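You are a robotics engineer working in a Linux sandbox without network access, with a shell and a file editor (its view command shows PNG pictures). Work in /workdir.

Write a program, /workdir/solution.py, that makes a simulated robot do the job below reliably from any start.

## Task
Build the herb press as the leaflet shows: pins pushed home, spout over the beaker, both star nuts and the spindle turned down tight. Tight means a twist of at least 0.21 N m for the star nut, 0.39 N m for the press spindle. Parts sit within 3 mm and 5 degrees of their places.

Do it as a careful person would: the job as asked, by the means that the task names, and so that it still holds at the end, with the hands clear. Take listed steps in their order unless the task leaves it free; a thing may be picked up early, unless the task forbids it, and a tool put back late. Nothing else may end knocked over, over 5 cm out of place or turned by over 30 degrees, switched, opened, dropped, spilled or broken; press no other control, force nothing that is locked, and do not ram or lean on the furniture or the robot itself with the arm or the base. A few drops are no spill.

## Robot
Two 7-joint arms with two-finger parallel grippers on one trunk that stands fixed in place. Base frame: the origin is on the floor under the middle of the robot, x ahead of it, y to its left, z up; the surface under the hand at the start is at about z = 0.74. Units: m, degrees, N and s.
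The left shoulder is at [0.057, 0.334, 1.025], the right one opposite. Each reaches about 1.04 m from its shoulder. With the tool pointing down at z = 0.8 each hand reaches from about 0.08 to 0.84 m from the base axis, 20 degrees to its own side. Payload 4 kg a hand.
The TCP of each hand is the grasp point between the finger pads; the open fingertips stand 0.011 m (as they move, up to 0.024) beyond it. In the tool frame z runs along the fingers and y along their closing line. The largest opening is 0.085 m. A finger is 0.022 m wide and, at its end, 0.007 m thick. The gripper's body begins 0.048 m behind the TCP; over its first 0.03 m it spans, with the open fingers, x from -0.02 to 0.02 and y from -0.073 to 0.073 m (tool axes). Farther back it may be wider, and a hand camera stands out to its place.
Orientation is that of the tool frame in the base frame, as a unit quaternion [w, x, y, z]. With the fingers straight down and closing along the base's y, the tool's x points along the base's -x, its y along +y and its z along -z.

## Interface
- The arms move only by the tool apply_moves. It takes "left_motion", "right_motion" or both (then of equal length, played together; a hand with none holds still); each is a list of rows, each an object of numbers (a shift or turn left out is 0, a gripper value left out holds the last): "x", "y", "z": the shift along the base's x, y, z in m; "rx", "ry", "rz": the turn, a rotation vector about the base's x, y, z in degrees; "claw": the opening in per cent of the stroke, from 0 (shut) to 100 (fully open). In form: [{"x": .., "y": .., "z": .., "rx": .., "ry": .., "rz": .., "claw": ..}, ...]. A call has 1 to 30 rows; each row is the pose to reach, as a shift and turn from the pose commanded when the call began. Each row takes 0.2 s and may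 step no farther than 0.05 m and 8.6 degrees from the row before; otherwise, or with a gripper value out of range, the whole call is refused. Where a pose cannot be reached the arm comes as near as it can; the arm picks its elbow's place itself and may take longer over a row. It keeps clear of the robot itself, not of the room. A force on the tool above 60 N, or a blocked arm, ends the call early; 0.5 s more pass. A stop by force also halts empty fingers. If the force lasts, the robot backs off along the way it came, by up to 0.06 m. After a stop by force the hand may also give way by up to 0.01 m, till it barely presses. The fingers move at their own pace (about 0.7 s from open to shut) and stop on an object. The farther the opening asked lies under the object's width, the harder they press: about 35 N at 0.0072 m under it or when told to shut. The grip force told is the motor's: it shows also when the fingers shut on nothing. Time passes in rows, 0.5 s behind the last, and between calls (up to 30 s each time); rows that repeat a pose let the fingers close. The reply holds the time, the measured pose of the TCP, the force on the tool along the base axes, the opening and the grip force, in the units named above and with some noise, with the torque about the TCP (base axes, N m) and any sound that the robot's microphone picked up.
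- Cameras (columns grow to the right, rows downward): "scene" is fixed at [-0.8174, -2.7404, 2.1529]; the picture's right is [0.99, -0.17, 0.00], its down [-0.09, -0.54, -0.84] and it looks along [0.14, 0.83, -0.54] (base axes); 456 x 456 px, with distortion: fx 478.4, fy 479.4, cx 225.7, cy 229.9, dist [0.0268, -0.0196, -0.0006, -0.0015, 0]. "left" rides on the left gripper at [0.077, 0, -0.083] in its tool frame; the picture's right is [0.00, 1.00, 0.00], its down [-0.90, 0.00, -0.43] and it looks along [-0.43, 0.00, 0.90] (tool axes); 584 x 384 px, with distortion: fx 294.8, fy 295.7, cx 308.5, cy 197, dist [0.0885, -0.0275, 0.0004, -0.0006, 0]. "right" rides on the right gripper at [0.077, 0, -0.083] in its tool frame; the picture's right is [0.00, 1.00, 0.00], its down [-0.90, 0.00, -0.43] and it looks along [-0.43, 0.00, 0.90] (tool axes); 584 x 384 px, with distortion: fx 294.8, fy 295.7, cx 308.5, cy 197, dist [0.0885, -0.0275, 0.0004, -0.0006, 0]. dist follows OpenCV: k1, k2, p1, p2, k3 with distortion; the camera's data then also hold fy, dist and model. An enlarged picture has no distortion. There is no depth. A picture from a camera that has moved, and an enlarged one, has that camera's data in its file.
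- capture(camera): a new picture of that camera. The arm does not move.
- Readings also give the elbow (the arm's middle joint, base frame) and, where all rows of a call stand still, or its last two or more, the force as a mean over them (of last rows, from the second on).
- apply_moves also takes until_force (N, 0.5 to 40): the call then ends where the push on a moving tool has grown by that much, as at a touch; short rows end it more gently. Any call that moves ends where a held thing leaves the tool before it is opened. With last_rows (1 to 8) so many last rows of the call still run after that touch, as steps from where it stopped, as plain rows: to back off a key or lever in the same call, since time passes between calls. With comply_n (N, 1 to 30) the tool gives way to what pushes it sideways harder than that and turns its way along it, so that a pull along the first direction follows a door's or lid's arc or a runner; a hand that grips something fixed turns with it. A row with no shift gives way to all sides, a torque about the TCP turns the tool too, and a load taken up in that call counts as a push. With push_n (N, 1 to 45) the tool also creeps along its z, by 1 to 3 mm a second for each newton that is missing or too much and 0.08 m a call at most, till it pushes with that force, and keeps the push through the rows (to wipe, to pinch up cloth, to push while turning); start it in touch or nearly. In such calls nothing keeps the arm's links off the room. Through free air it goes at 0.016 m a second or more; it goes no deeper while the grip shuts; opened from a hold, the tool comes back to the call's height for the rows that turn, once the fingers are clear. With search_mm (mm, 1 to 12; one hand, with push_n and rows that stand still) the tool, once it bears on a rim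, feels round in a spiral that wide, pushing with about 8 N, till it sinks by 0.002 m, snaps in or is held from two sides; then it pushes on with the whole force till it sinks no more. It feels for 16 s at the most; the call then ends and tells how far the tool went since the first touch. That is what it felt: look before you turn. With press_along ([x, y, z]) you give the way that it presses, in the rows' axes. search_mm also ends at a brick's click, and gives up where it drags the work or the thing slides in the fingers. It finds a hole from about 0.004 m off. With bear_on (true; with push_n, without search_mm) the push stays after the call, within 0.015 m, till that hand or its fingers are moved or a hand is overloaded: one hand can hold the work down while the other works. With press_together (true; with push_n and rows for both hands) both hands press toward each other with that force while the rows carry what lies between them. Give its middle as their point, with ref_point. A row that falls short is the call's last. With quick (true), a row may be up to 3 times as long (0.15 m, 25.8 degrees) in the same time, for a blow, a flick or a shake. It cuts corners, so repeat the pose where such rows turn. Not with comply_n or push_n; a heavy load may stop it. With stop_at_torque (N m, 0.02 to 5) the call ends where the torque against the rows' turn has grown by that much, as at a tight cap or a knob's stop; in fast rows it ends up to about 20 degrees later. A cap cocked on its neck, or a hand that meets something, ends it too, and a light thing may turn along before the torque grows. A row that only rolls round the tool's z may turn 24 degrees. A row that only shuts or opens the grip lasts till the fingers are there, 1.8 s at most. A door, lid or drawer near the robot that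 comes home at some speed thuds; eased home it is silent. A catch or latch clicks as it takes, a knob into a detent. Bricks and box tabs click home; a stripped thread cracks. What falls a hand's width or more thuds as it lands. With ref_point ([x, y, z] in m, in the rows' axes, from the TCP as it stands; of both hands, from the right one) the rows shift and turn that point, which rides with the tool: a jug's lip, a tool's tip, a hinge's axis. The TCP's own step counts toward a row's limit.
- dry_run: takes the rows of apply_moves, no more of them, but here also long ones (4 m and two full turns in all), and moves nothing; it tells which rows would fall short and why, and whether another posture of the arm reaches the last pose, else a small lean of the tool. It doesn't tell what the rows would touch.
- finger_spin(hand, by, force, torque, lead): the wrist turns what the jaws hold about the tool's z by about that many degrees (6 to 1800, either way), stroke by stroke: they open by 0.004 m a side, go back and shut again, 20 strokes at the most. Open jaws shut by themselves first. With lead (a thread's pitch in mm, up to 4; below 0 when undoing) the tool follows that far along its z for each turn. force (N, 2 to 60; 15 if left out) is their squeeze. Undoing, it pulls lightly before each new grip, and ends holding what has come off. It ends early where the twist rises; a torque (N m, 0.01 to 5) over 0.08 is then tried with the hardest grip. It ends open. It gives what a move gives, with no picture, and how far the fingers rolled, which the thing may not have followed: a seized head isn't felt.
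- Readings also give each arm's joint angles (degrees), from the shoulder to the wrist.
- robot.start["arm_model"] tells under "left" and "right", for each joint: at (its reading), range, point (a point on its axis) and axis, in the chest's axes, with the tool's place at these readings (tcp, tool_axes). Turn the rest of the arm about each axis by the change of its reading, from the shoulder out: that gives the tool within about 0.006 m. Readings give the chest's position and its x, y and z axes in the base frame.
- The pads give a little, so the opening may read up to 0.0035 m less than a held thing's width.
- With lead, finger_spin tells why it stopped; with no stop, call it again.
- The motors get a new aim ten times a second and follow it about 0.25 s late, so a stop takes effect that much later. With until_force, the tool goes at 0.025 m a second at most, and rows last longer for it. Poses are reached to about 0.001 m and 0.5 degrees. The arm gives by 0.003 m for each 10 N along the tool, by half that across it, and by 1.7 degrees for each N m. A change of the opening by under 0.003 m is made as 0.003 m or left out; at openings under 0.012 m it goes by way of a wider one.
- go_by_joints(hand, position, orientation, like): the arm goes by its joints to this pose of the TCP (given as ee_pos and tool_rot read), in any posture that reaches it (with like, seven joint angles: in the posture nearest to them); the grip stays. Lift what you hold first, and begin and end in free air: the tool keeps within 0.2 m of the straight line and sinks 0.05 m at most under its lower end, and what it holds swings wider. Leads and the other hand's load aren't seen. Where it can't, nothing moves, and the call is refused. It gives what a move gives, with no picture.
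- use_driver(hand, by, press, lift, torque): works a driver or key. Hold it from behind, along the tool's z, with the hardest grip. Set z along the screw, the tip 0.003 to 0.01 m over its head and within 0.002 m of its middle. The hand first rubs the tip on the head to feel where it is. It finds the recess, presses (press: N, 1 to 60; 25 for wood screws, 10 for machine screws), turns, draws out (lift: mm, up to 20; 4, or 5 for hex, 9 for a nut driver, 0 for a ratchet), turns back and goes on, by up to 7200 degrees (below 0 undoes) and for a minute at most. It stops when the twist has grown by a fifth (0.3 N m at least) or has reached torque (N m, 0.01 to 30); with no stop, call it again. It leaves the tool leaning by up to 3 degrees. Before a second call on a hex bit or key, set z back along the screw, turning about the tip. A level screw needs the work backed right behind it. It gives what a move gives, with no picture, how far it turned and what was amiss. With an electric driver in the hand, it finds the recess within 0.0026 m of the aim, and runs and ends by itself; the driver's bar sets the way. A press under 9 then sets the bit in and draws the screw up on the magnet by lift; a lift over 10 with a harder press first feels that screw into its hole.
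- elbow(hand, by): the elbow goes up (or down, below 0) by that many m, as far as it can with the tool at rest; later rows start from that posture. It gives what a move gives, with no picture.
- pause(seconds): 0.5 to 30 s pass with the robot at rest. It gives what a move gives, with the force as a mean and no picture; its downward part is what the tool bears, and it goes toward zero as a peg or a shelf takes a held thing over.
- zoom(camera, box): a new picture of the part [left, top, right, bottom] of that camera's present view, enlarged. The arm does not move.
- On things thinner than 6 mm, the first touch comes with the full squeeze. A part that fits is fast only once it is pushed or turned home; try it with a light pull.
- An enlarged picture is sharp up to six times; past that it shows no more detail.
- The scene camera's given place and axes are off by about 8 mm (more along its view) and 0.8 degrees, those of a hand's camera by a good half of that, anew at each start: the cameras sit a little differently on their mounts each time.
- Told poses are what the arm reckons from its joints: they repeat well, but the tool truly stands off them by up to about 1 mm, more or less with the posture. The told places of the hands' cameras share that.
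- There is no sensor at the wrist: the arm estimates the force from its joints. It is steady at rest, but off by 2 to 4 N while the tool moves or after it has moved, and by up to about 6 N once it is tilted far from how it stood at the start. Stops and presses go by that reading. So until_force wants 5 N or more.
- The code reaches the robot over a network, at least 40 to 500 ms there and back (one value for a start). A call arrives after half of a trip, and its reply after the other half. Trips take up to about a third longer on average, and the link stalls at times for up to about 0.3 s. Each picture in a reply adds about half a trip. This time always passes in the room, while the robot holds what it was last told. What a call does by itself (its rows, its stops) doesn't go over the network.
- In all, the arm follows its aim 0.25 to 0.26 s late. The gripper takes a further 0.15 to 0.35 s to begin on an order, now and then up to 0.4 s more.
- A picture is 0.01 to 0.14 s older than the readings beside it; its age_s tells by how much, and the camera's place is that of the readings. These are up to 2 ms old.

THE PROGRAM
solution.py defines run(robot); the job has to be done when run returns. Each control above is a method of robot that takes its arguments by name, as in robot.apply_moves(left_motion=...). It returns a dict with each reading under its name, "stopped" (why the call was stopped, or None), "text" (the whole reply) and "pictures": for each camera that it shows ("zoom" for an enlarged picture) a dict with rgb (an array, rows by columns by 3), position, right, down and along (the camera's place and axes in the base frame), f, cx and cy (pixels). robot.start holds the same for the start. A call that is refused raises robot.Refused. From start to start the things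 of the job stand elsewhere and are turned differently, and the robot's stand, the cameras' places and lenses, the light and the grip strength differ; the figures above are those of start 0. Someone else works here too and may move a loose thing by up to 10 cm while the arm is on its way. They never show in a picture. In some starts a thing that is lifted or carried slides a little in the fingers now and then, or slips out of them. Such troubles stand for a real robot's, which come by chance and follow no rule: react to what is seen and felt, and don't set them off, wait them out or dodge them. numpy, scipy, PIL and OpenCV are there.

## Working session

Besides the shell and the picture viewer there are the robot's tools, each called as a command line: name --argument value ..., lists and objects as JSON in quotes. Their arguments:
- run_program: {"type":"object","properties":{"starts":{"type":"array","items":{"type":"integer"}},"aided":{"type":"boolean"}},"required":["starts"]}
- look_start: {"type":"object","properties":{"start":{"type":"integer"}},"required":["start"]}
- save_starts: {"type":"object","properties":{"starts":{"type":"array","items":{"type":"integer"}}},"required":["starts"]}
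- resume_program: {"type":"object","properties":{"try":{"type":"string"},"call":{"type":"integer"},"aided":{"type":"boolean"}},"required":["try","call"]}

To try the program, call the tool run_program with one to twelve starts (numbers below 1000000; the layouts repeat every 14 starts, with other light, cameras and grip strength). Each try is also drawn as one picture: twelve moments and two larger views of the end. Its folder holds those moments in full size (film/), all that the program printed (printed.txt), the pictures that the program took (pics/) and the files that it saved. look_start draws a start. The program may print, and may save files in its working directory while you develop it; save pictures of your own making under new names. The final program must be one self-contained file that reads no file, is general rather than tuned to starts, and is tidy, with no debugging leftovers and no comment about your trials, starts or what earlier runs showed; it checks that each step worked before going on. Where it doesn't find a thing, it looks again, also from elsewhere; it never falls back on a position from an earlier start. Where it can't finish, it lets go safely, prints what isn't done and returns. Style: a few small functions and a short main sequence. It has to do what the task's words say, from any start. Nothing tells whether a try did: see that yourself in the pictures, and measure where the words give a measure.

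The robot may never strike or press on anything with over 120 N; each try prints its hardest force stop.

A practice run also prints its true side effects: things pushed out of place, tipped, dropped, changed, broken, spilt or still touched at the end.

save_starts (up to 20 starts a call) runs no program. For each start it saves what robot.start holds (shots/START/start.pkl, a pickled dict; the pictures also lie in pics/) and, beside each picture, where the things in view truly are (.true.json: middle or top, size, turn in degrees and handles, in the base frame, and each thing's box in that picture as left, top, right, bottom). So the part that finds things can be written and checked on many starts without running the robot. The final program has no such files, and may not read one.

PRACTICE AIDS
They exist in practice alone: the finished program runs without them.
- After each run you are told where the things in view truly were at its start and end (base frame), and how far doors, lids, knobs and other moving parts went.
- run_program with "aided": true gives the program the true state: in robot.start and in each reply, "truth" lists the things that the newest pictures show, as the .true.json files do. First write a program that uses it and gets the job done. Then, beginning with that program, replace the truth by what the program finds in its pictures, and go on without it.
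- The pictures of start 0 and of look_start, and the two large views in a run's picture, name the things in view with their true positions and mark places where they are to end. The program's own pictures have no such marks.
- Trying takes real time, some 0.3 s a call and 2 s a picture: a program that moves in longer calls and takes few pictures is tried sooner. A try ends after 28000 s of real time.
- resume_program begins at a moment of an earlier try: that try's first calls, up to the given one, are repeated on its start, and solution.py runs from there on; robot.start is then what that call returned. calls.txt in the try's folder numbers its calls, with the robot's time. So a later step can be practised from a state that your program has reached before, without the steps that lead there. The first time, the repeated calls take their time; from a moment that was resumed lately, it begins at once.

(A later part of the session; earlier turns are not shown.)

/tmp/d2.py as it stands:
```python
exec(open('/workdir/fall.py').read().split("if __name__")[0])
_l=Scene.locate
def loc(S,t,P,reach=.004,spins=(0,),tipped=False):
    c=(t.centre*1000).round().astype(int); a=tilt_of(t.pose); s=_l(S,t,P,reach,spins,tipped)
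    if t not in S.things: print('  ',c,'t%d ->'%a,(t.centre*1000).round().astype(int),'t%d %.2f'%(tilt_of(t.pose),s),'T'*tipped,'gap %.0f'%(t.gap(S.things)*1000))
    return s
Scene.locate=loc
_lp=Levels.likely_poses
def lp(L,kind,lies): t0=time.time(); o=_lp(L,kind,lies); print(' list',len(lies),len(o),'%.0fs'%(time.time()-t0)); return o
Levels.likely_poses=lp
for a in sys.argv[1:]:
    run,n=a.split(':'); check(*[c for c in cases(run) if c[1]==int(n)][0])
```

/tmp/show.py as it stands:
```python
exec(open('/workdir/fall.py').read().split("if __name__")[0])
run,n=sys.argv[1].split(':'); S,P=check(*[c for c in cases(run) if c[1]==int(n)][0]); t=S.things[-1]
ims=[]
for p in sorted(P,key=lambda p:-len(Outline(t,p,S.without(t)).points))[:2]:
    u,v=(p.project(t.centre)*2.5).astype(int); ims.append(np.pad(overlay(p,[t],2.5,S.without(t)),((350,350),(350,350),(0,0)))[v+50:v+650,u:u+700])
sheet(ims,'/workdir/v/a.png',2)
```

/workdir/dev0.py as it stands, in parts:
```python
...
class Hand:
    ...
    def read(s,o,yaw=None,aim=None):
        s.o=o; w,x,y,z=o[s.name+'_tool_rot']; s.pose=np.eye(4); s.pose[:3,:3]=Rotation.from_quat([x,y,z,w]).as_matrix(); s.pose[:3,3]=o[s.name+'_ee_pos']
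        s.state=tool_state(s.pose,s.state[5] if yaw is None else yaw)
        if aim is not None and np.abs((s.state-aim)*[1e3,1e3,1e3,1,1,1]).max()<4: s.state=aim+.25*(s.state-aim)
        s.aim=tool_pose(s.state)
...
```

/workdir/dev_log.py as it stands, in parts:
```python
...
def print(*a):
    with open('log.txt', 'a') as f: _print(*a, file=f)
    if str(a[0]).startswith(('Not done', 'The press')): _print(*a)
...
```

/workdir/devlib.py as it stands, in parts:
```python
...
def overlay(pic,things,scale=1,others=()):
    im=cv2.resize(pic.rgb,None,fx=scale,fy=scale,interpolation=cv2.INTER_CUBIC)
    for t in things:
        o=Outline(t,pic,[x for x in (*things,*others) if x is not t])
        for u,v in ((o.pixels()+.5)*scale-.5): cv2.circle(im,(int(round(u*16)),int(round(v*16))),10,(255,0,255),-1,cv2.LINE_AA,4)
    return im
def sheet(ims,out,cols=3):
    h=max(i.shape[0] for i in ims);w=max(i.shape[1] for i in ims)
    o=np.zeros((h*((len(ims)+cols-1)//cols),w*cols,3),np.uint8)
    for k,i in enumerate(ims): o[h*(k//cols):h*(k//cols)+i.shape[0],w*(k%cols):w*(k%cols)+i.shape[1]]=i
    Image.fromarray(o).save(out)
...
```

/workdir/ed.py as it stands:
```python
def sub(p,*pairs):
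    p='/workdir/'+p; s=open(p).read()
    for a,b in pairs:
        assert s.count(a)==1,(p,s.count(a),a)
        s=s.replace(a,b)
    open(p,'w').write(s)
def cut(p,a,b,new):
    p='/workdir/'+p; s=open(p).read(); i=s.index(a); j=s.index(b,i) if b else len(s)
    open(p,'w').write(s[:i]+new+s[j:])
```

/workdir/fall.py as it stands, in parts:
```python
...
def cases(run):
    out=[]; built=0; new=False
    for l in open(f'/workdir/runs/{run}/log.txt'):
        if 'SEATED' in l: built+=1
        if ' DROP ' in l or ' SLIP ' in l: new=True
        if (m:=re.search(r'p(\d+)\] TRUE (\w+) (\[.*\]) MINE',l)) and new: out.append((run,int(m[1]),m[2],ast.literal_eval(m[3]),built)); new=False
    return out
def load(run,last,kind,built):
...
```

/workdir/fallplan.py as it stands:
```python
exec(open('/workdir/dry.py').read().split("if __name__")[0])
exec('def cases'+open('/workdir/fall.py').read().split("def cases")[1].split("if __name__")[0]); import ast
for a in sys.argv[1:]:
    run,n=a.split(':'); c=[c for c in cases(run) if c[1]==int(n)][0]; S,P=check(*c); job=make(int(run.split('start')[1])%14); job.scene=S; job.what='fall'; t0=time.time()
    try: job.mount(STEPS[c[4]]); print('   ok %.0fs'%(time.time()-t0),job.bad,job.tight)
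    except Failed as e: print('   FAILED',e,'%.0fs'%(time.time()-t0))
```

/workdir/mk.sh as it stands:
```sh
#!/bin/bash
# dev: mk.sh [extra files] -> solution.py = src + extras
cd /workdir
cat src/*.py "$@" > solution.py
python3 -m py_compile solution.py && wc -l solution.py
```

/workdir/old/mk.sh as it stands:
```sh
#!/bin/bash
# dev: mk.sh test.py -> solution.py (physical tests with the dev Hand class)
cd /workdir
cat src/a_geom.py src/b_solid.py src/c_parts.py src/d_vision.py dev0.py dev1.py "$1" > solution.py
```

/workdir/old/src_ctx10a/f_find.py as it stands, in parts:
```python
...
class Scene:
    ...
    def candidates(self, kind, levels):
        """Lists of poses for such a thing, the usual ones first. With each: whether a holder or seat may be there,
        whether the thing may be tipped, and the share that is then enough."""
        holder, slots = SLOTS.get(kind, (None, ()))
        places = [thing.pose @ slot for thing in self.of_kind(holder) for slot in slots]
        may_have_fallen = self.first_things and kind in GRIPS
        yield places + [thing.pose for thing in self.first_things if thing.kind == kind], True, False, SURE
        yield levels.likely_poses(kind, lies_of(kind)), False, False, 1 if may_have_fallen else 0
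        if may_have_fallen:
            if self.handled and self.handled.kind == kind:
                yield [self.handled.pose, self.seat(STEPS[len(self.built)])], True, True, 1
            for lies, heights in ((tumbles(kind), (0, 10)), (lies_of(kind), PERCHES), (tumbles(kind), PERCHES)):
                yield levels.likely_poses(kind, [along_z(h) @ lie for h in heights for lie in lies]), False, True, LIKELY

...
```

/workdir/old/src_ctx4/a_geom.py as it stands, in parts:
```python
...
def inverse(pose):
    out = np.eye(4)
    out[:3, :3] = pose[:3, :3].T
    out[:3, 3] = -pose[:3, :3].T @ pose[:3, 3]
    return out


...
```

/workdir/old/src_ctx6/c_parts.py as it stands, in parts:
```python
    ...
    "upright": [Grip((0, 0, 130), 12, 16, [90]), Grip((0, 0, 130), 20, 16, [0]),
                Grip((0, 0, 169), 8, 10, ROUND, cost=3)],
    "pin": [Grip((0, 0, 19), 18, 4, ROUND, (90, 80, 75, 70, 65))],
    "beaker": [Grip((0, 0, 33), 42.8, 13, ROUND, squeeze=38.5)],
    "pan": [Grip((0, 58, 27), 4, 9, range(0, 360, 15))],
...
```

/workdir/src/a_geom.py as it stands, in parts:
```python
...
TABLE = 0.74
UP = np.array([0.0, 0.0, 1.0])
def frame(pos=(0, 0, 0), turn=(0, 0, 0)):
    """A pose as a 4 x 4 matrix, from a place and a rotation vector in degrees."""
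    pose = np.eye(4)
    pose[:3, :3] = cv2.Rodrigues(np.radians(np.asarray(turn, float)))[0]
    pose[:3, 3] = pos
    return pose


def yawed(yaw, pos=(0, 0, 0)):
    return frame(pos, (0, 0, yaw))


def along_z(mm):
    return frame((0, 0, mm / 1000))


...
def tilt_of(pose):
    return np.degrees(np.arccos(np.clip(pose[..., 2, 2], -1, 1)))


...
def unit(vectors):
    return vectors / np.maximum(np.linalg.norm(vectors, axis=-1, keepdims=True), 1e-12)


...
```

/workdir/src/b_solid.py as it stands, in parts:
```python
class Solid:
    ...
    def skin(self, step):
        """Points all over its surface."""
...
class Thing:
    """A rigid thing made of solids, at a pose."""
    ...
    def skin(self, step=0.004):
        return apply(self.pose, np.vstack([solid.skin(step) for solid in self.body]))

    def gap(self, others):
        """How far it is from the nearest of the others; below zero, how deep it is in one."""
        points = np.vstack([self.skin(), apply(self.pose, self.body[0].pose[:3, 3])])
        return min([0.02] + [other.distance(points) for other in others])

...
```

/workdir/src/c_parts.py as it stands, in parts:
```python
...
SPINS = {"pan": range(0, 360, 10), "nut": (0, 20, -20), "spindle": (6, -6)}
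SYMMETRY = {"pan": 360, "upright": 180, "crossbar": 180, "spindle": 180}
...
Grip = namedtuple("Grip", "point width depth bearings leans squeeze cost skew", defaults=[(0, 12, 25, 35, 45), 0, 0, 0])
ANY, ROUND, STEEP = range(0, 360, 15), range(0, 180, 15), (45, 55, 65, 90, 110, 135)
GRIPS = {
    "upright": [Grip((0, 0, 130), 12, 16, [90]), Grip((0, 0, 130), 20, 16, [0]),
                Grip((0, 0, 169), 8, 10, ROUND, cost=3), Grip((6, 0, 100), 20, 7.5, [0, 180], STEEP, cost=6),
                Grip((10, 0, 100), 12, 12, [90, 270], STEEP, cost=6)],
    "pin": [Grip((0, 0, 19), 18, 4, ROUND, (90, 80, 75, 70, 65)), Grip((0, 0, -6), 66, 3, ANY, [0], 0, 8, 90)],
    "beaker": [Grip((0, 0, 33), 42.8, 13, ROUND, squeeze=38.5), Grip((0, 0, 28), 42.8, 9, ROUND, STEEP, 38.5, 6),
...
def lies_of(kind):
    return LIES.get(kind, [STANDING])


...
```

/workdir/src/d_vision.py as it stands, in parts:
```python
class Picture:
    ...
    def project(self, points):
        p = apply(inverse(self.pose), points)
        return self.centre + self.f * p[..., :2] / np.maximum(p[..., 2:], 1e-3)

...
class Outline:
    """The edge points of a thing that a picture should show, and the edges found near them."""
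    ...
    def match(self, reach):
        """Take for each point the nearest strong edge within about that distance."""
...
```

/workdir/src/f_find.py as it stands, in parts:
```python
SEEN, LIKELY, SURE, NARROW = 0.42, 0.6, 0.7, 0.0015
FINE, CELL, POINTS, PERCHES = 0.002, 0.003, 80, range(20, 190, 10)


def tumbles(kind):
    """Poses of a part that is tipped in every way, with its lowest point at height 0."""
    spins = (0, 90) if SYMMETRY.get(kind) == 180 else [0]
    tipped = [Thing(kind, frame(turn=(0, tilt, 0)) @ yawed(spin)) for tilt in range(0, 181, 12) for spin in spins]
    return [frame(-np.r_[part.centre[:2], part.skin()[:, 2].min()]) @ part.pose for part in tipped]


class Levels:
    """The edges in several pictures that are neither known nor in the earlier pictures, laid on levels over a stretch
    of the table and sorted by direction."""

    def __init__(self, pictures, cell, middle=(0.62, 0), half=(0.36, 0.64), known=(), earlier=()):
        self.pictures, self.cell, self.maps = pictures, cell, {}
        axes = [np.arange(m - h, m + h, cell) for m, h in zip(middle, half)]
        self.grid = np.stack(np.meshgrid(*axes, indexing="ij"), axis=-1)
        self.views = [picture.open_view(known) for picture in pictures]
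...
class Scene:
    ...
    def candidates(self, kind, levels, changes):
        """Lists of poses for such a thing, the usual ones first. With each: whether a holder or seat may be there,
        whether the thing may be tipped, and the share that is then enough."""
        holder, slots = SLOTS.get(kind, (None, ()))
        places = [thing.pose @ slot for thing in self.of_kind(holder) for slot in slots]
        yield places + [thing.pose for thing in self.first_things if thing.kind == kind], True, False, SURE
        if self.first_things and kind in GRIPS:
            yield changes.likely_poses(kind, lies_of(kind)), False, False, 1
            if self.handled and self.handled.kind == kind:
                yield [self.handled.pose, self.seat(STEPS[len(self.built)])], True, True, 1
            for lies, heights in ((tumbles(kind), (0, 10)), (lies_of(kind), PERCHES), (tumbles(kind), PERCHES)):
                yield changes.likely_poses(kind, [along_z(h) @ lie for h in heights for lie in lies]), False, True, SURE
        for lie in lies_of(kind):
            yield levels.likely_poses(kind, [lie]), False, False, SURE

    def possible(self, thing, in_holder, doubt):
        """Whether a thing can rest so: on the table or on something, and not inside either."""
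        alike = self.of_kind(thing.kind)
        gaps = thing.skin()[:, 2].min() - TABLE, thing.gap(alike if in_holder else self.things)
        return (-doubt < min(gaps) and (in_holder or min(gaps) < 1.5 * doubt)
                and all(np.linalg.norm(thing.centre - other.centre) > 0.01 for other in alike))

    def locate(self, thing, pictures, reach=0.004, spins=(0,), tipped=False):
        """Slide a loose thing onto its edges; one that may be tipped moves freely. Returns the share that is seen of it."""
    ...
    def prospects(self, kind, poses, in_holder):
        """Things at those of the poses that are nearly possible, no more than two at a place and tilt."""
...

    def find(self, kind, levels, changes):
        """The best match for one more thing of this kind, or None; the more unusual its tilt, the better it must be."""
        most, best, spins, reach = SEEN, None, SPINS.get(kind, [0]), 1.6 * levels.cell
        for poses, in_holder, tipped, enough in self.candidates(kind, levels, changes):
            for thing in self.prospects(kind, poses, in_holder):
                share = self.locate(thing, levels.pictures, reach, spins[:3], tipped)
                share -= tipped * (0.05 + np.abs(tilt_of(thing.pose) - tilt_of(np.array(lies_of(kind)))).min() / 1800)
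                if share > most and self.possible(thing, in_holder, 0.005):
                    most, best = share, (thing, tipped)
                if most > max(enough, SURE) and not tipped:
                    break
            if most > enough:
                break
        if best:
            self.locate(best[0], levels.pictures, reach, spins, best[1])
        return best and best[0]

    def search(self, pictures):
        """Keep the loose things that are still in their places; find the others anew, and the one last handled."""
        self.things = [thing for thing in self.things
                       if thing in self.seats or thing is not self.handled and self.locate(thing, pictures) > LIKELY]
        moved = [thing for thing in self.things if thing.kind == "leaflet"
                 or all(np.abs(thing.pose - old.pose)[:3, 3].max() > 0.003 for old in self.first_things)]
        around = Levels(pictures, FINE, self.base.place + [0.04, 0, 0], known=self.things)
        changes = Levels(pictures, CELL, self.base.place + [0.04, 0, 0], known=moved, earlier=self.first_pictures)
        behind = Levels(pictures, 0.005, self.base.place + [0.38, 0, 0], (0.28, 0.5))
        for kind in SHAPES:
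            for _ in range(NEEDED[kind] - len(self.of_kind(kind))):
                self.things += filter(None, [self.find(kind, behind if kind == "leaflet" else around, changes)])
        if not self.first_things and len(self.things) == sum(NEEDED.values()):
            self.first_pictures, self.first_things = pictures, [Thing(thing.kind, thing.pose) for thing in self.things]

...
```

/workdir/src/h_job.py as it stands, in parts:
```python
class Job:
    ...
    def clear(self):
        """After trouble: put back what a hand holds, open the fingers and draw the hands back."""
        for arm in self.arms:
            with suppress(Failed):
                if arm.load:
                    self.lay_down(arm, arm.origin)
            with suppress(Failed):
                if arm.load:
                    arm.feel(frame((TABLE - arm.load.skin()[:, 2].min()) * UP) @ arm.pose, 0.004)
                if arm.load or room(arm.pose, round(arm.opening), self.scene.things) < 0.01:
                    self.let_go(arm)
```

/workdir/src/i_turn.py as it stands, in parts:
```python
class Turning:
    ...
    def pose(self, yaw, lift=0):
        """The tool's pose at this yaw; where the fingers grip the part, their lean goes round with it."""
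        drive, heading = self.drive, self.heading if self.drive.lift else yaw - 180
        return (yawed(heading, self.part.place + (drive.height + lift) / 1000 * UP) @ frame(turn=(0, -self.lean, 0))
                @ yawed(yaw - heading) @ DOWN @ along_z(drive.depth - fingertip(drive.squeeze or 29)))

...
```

View /workdir/v/a.png

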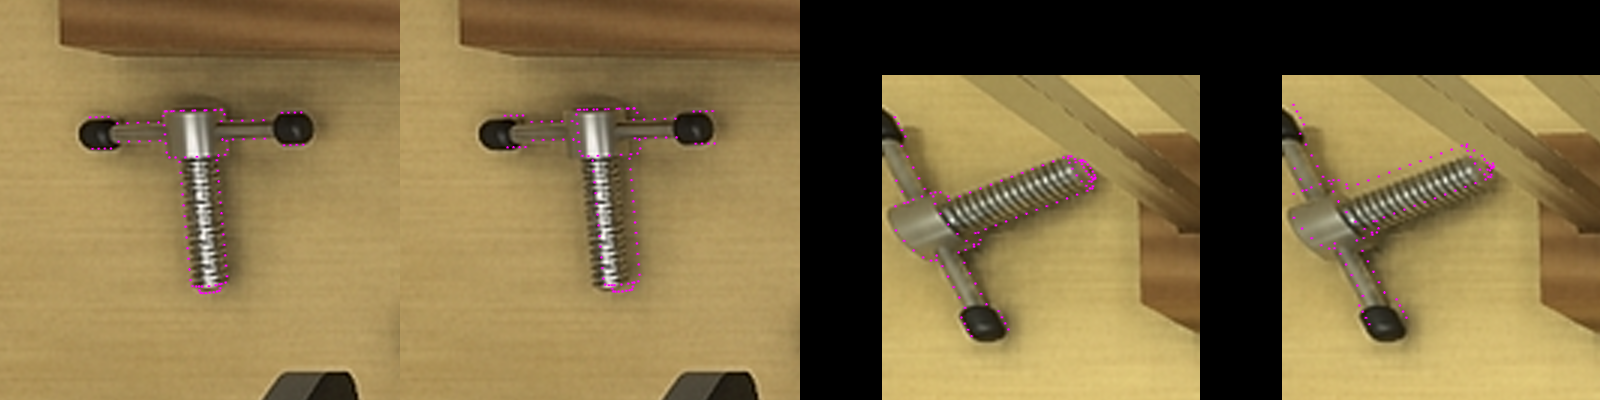

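```bash
cd /workdir && python3 /tmp/show.py 040_start7:28
```

```text
040_start7:28 158s  upright [ 382 -378  750] t90 s0.71 err 641/3 BAD [(544, 243, 755, 87), (714, 380, 838, 0)] nut [588 192 750] t0 s0.86 
```

View /workdir/v/a.png

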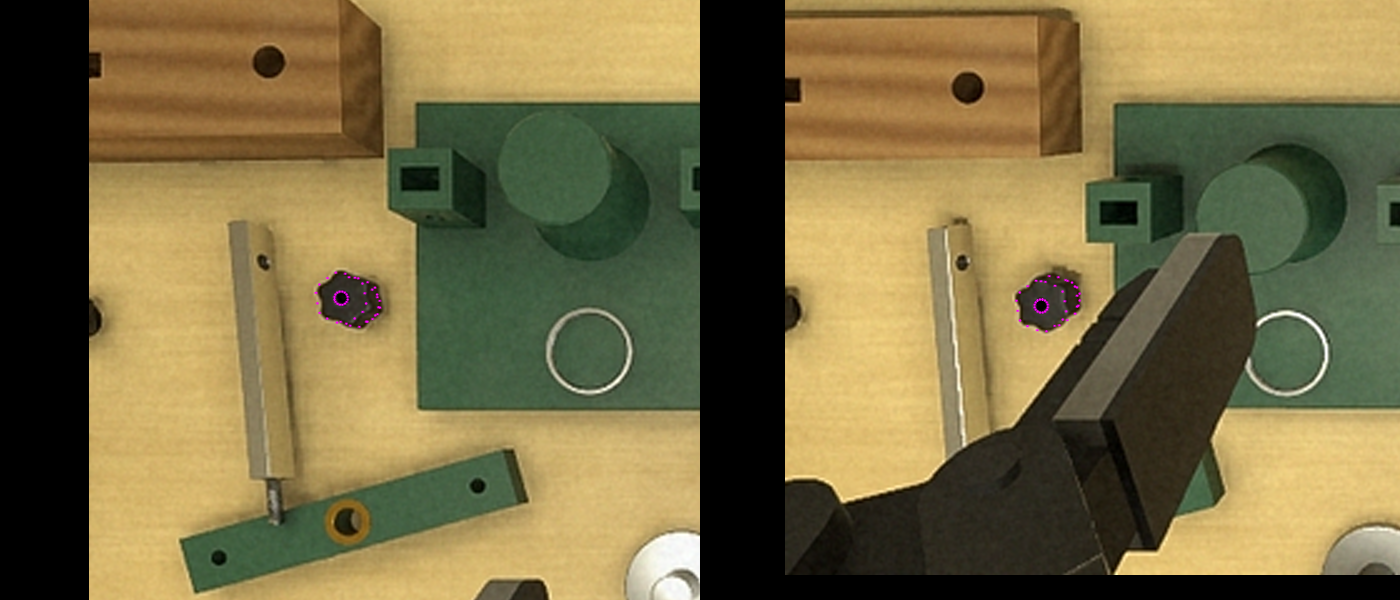

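```bash
cd /workdir && python3 /tmp/d2.py 040_start7:28 | awk '/list/ || ($0 ~ /\[5[0-9][0-9] 2[0-9][0-9]/)' | head -60
```

```text
 list 3 30 1s
   [574 250 750] t90 -> [571 249 750] t90 0.53  gap 14
   [556 247 750] t90 -> [551 247 750] t90 0.59  gap 0
   [514 244 750] t90 -> [516 245 750] t90 0.62  gap -8
   [565 250 830] t0 -> [565 247 830] t0 0.38  gap 20
   [505 238 830] t0 -> [505 239 830] t0 0.38  gap 20
   [583 250 830] t0 -> [582 249 830] t0 0.35  gap 20
   [529 241 830] t0 -> [527 242 830] t0 0.36  gap 20
   [586 211 830] t0 -> [586 213 830] t0 0.38  gap 20
 list 64 300 11s
   [556 253 759] t84 -> [555 252 760] t86 0.47 T gap 7
   [544 253 757] t96 -> [543 253 756] t95 0.55 T gap -5
   [511 247 753] t96 -> [515 246 753] t91 0.50 T gap -7
   [541 241 830] t11 -> [541 241 831] t12 0.41 T gap 20
   [517 238 830] t11 -> [516 240 832] t11 0.40 T gap 20
   [526 238 840] t12 -> [524 238 844] t11 0.31 T gap 20
   [499 247 840] t12 -> [500 248 846] t12 0.37 T gap 20
   [526 244 777] t72 -> [524 245 777] t73 0.50 T gap 20
   [574 256 840] t12 -> [574 256 843] t13 0.39 T gap 20
   [592 244 840] t11 -> [592 245 841] t11 0.40 T gap 20
   [583 232 798] t119 -> [582 233 797] t118 0.44 T gap 20
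   [562 217 808] t48 -> [565 220 806] t47 0.42 T gap 20
   [562 229 803] t132 -> [561 230 803] t132 0.39 T gap 20
   [553 214 804] t59 -> [551 214 803] t60 0.46 T gap 20
   [583 250 830] t0 -> [582 249 832] t0 0.36 T gap 20
   [526 217 808] t48 -> [525 220 804] t50 0.46 T gap 20
   [508 214 839] t11 -> [507 214 840] t12 0.44 T gap 20
   [553 232 813] t132 -> [551 232 814] t130 0.39 T gap 20
   [526 238 803] t132 -> [524 240 802] t132 0.38 T gap 20
   [565 268 794] t59 -> [564 268 795] t57 0.43 T gap 20
 list 51 300 7s
   [547 244 770] t90 -> [545 245 765] t90 0.61 T gap 4
   [574 247 770] t90 -> [572 246 771] t88 0.51 T gap 13
   [514 241 770] t90 -> [518 243 767] t89 0.48 T gap 1
   [520 238 780] t90 -> [522 239 780] t84 0.44 T gap 20
 list 544 300 59s
   [562 238 779] t84 -> [562 239 779] t81 0.44 T gap 11
   [574 235 773] t96 -> [572 238 769] t92 0.43 T gap 13
   [526 238 775] t84 -> [523 239 776] t84 0.41 T gap 4
   [523 229 787] t96 -> [523 230 786] t96 0.43 T gap 13
 list 1 300 1s
   [572 256 746] t90 -> [571 255 746] t90 0.47  gap 14
   [542 244 746] t90 -> [543 245 746] t90 0.65  gap -8
   [504 246 746] t90 -> [505 247 746] t90 0.46  gap -7
   [506 230 746] t90 -> [506 230 746] t90 0.38  gap -8
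 list 1 180 1s
   [572 250 750] t90 -> [571 249 750] t90 0.52  gap 15
   [556 248 750] t90 -> [551 247 750] t90 0.58  gap 0
   [540 254 750] t90 -> [541 254 750] t90 0.55  gap -8
   [514 244 750] t90 -> [517 245 750] t90 0.62  gap -8
 list 1 276 1s
   [564 262 830] t0 -> [562 262 830] t0 0.36  gap 20
   [508 238 830] t0 -> [506 239 830] t0 0.38  gap 20
   [588 252 830] t0 -> [588 250 830] t0 0.36  gap 20
   [562 250 830] t0 -> [562 247 830] t0 0.38  gap 20
   [542 242 830] t0 -> [542 243 830] t0 0.35  gap 20
   [588 264 830] t0 -> [588 262 830] t0 0.28  gap 20
   [524 240 830] t0 -> [525 241 830] t0 0.36  gap 20
   [590 240 830] t0 -> [589 239 830] t0 0.31  gap 20
   [586 212 830] t0 -> [588 213 830] t0 0.40  gap 20
```

```bash
cd /workdir && python3 - <<'E'
from ed import *
sub('src/f_find.py',('for h in heights for lie in lies]), False, True, SURE','for h in heights for lie in lies]), False, True, LIKELY'))
E
cat > /tmp/d3.py <<'E'
exec(open('/workdir/fall.py').read().split("if __name__")[0])
c=[c for c in cases('040_start7') if c[1]==28][0]; S,P=load(c[0],c[1],c[2],c[4]); S.things.remove(S.handled)
print([t for p in P for t in p.truth if 'upright' in t['name'] and t.get('tilt',0)>50][:1])
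ims=[]
for spin in (0,90):
  for yaw in (181,184,187):
    t=Thing('upright',yawed(yaw,(.544,.243,.755))@frame(turn=(0,87,0))@yawed(spin)@along_z(-90))
    s=S.locate(t,P,.0048,(0,),True); print(spin,yaw,'%.2f'%s,(t.centre*1000).round(),tilt_of(t.pose).round(),t.gap(S.things))
    if yaw==184:
      for p in sorted(P,key=lambda p:-len(Outline(t,p,S.things).points))[:3]:
        u,v=(p.project(t.centre)*3).astype(int); ims.append(np.pad(overlay(p,[t],3,S.things),((350,350),(350,350),(0,0)))[v+100:v+600,u+150:u+550])
sheet(ims,'/workdir/v/a.png',3)
E
python3 /tmp/d3.py
```

```text
[{'name': 'steel upright', 'centre': [0.544, 0.243, 0.755], 'size': [0.02, 0.012, 0.18], 'yaw': -173.0, 'tilt': 87, 'foot_top_z': [0.74, 0.77]}]
0 181 0.68 [545. 242. 756.] 86.0 -0.003500306109703139
0 184 0.68 [545. 242. 756.] 87.0 -0.003388549874442391
0 187 0.68 [545. 243. 755.] 86.0 -0.0015829353252727139
90 181 0.82 [545. 244. 755.] 86.0 -0.0003876685483006209
90 184 0.82 [545. 244. 754.] 86.0 -0.0004263836668758486
90 187 0.82 [545. 244. 754.] 86.0 -0.00031655987725552615
```

View /workdir/v/a.png

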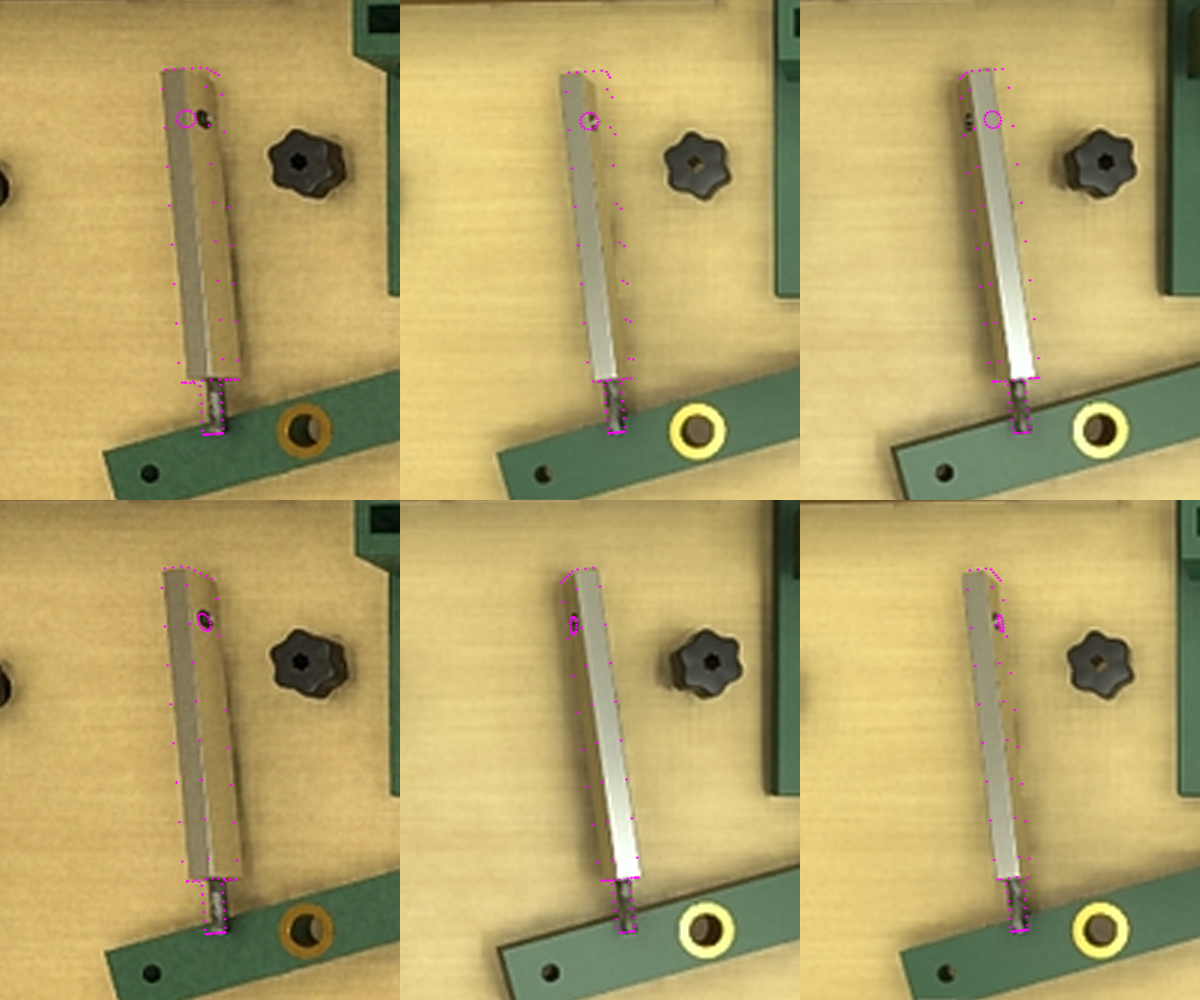

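```bash
cd /workdir && cat > /tmp/e3.py <<'E'
from ed import *
cut('src/f_find.py','    def find(self, kind, levels, changes):','    def search(','''    def rate(self, thing, levels, in_holder, tipped):
        """Fit a thing. Returns the share that is seen of it, less for an unusual tilt and 0 if it cannot rest so."""
        share = self.locate(thing, levels.pictures, 1.6 * levels.cell, SPINS.get(thing.kind, [0])[:3], tipped)
        share -= tipped * (0.05 + np.abs(tilt_of(thing.pose) - tilt_of(np.array(lies_of(thing.kind)))).min() / 1800)
        return Match(share * self.possible(thing, in_holder, 0.005), thing, tipped)

    def find(self, kind, levels, changes):
        """The best match for one more thing of this kind, or None."""
        best = Match(SEEN, None, False)
        for poses, in_holder, tipped, enough in self.candidates(kind, levels, changes):
            before = best
            for thing in self.prospects(kind, poses, in_holder):
                best = best_of(best, self.rate(thing, levels, in_holder, tipped))
                if best.share > max(enough, SURE) and not tipped:
                    break
            while self.first_things and kind in GRIPS and max(before.share + 0.02, 0.52) < best.share < min(enough, SURE) + 0.1:
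                before = best
                best = best_of(best, *(self.rate(thing, changes, False, True) for thing in lookalikes(best.thing)))
            if best.share > enough:
                break
        if best.thing:
            self.locate(best.thing, levels.pictures, 1.6 * levels.cell, SPINS.get(kind, [0]), best.tipped)
        return best.thing

''')
sub('src/f_find.py',('''class Levels:''','''def lookalikes(thing):
    """The thing in poses that are easily mistaken for its own: end for end, tipped a little more or less, on another side."""
    centre, across = frame(thing.centre), unit(np.cross(UP, thing.pose[:3, 2]))
    return [Thing(thing.kind, centre @ frame(turn=turn) @ inverse(centre) @ thing.pose @ yawed(spin))
            for turn in (0 * UP, 180 * UP, 10 * across, -10 * across) for spin in sides_of(thing.kind)]


def best_of(*matches):
    return max(matches, key=lambda match: match.share)


class Levels:'''),
('''    spins = (0, 90) if SYMMETRY.get(kind) == 180 else [0]
''',''),('for spin in spins]\n    return [frame(-np.r_','for spin in sides_of(kind)]\n    return [frame(-np.r_'),
('''def tumbles(kind):''','''def sides_of(kind):
    return (0, 90) if SYMMETRY.get(kind) == 180 else [0]


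def tumbles(kind):'''),
('''range(20, 190, 10)
''','''range(20, 190, 10)
Match = namedtuple("Match", "share thing tipped")
'''))
sub('src/c_parts.py',('''Grip((0, 0, 169), 8, 10, ROUND, cost=3), Grip((6, 0, 100), 20, 7.5, [0, 180], STEEP, cost=6),
                Grip((10, 0, 100), 12, 12, [90, 270], STEEP, cost=6)],''','''Grip((0, 0, 169), 8, 10, ROUND, cost=3)]
    + [grip for z, cost in ((100, 6), (130, 8), (75, 9)) for grip in (Grip((6, 0, z), 20, 7.5, [0, 180], STEEP, 0, cost),
                                                                      Grip((10, 0, z), 12, 12, [90, 270], STEEP, 0, cost))],'''))
E
python3 /tmp/e3.py; (V=1 python3 fallplan.py 040_start7:28 > /tmp/a1.txt 2>&1 & python3 fall.py 039_start1:74 039_start6:28 039_start1:50 > /tmp/a2.txt 2>&1; wait); cat /tmp/a1.txt /tmp/a2.txt
```

```text
040_start7:28 71s  upright [546 247 748] t89 s0.68 err 8/2 BAD [(544, 243, 755, 87), (714, 380, 838, 0)] nut [588 192 750] t0 s0.86 
   fall           upright  left  w20 cost 6.3 [713. 380.] [  0. -12. 181.] [ 68.  29.  58. -14.] -> [648. 130.] [ -0. -12. 180.] [ 76.  35.  57. -44.]
   ok 1s set() {}
039_start1:74 18s  pin [472   2 749] t86 s0.82 err 7/16 BAD [(420, -259, 757, 90), (473, 0, 755, 102)] 
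039_start6:28 42s  upright [652 134 869] t0 s0.81 err 2/0 
039_start1:50 58s  upright [539 250 746] t90 s0.88 err 1/0 nut [632 243 750] t0 s0.88 
```

```bash
cd /workdir && sed -i "s/'T'\*tipped,/'T'*tipped,'dir %.0f roll %.0f'%(bearing_of(t.pose[:3,2]),np.degrees(np.arcsin(abs(t.pose[2,1])))),/" /tmp/d2.py && python3 /tmp/d2.py 040_start7:28 | awk '/list/ || ($0 ~ /\[5[0-9][0-9] 2[0-9][0-9] 7/)' | head -40
```

```text
 list 3 30 1s
   [574 250 750] t90 -> [571 249 750] t90 0.53  dir 3 roll 85 gap 14
   [556 247 750] t90 -> [551 247 750] t90 0.59  dir 3 roll 87 gap 0
   [514 244 750] t90 -> [516 245 750] t90 0.62  dir -172 roll 83 gap -8
   [551 247 750] t90 -> [547 247 748] t88 0.67 T dir 3 roll 85 gap -4
   [551 247 750] t90 -> [547 246 750] t92 0.61 T dir 4 roll 3 gap -5
   [551 247 750] t90 -> [545 246 749] t90 0.79 T dir -175 roll 87 gap -6
   [551 247 750] t90 -> [545 246 750] t91 0.64 T dir -176 roll 17 gap -6
   [551 247 750] t100 -> [550 246 755] t100 0.71 T dir 7 roll 75 gap 4
   [551 247 750] t100 -> [548 247 752] t98 0.61 T dir 6 roll 7 gap 2
   [551 247 750] t80 -> [544 249 748] t83 0.69 T dir 3 roll 76 gap -6
   [551 247 750] t80 -> [544 247 747] t81 0.60 T dir 4 roll 0 gap -1
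   [547 247 748] t88 -> [547 247 748] t89 0.67 T dir 3 roll 86 gap -4
   [547 247 748] t88 -> [547 246 750] t91 0.62 T dir 4 roll 4 gap -5
   [547 247 748] t88 -> [545 246 749] t90 0.78 T dir -175 roll 87 gap -6
   [547 247 748] t88 -> [545 246 750] t90 0.64 T dir -175 roll 10 gap -6
   [547 247 748] t98 -> [549 246 753] t99 0.70 T dir 7 roll 75 gap 1
   [547 247 748] t98 -> [547 248 747] t98 0.62 T dir 5 roll 3 gap -2
   [547 247 748] t78 -> [544 249 750] t84 0.70 T dir 4 roll 76 gap -6
   [547 247 748] t78 -> [544 246 750] t83 0.65 T dir 5 roll 2 gap -7
 list 64 300 11s
   [556 253 759] t84 -> [555 252 760] t86 0.47 T dir -168 roll 86 gap 7
   [544 253 757] t96 -> [543 253 756] t95 0.55 T dir 179 roll 84 gap -5
   [511 247 753] t96 -> [515 246 753] t91 0.50 T dir 7 roll 3 gap -7
   [526 244 777] t72 -> [524 245 777] t73 0.50 T dir -174 roll 73 gap 20
   [583 232 798] t119 -> [582 233 797] t118 0.44 T dir 172 roll 61 gap 20
   [565 268 794] t59 -> [564 268 795] t57 0.43 T dir 29 roll 57 gap 20
   [547 247 748] t89 -> [546 247 748] t89 0.68 T dir 3 roll 84 gap -5
   [581 222 750] t0 -> [579 221 750] t0 0.34  dir 0 roll 0 gap 4
 list 4 34 0s
   [514 248 756] t90 -> [515 247 756] t90 0.51  dir -86 roll 89 gap -6
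   [571 242 756] t90 -> [570 243 756] t90 0.53  dir -96 roll 71 gap -6
   [580 249 756] t90 -> [577 250 756] t90 0.37  dir 87 roll 90 gap -6
   [514 241 754] t65 -> [514 240 754] t65 0.60  dir 93 roll 0 gap -6
   [589 247 754] t65 -> [591 250 754] t65 0.50  dir -86 roll 18 gap -6
   [568 247 750] t180 -> [567 246 750] t180 0.48  dir -139 roll 0 gap -6
   [589 247 750] t180 -> [590 248 750] t180 0.43  dir -139 roll 0 gap -6
   [559 244 750] t0 -> [558 245 750] t0 0.46  dir 0 roll 0 gap -6
 list 32 189 1s
   [511 244 757] t96 -> [508 247 759] t106 0.59 T dir -83 roll 17 gap -6
```

```bash
cd /workdir && cat > /tmp/e4.py <<'E'
from ed import *
cut('src/f_find.py','def tumbles(kind):','def best_of(','''def lowest(thing):
    return thing.skin()[:, 2].min()


def tumbles(kind):
    """Poses of a part that is tipped in every way, with its lowest point at height 0."""
    tipped = [Thing(kind, frame(turn=(0, tilt, 0)) @ yawed(spin)) for tilt in range(0, 181, 12) for spin in sides_of(kind)]
    return [frame(-np.r_[part.centre[:2], lowest(part)]) @ part.pose for part in tipped]


def lookalikes(thing):
    """The thing in poses that are easily mistaken for its own: end for end, propped up a little, on another side."""
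    centre, across = frame(thing.centre), unit(np.cross(UP, thing.pose[:3, 2])) * 0.4 / thing.radius
    twins = [Thing(thing.kind, centre @ yawed(yaw) @ frame(turn=tip * across) @ inverse(centre) @ thing.pose @ yawed(spin))
             for yaw, tip, spin in product((0, 180), (0, 1, -1), sides_of(thing.kind))]
    return [Thing(thing.kind, frame((lowest(thing) - lowest(twin)) * UP) @ twin.pose) for twin in twins]


''')
import re
for f in ('src/f_find.py','src/h_job.py'):
    s=open(f).read(); s=s.replace('gaps = thing.skin()[:, 2].min() - TABLE','gaps = lowest(thing) - TABLE').replace('TABLE - arm.load.skin()[:, 2].min()','TABLE - lowest(arm.load)'); open(f,'w').write(s)
E
python3 /tmp/e4.py; sed -i 's/job=make(int(run.split(.start.)\[1\])%14); job.scene=S; job.what=.fall.; t0=time.time()/&\n    if os.environ.get("ONLY"): S.things=[t for t in S.things if t.kind!=c[2] or t in S.seats or t is S.of_kind(c[2])[-1]]/' fallplan.py; (ONLY=1 V=1 python3 fallplan.py 040_start7:28 > /tmp/a1.txt 2>&1 & python3 fall.py 039_start1:74 039_start6:28 039_start1:50 > /tmp/a2.txt 2>&1; wait); cat /tmp/a1.txt /tmp/a2.txt
```

```text
040_start7:28 73s  upright [545 244 754] t86 s0.82 err 1/1 nut [588 192 750] t0 s0.86 
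   fall           upright  left  w12 cost 21.2 [634. 254.] [  5. -21. 186.] [ 120.   92.   46. -104.] -> [648. 130.] [-65.   0. 270.] [ 72. -44.  65. -55.]
   ok 1s set() {}
039_start1:74 18s  pin [472   2 749] t86 s0.82 err 7/16 BAD [(420, -259, 757, 90), (473, 0, 755, 102)] 
039_start6:28 46s  upright [652 134 869] t0 s0.81 err 2/0 
039_start1:50 62s  upright [539 250 746] t90 s0.88 err 1/0 nut [632 243 750] t0 s0.88 
```

```bash
cd /workdir && ./mk.sh dev_log.py && cp -r src old/src_ctx10b && (OMP_NUM_THREADS=1 nice python3 fall.py 039_start1 039_start4 039_start6 039_start9 040_start7 040_start12 040_start2 040_start5 > /tmp/fall_all.txt 2>&1 &); echo started
```

```text
1499 solution.py
started
```

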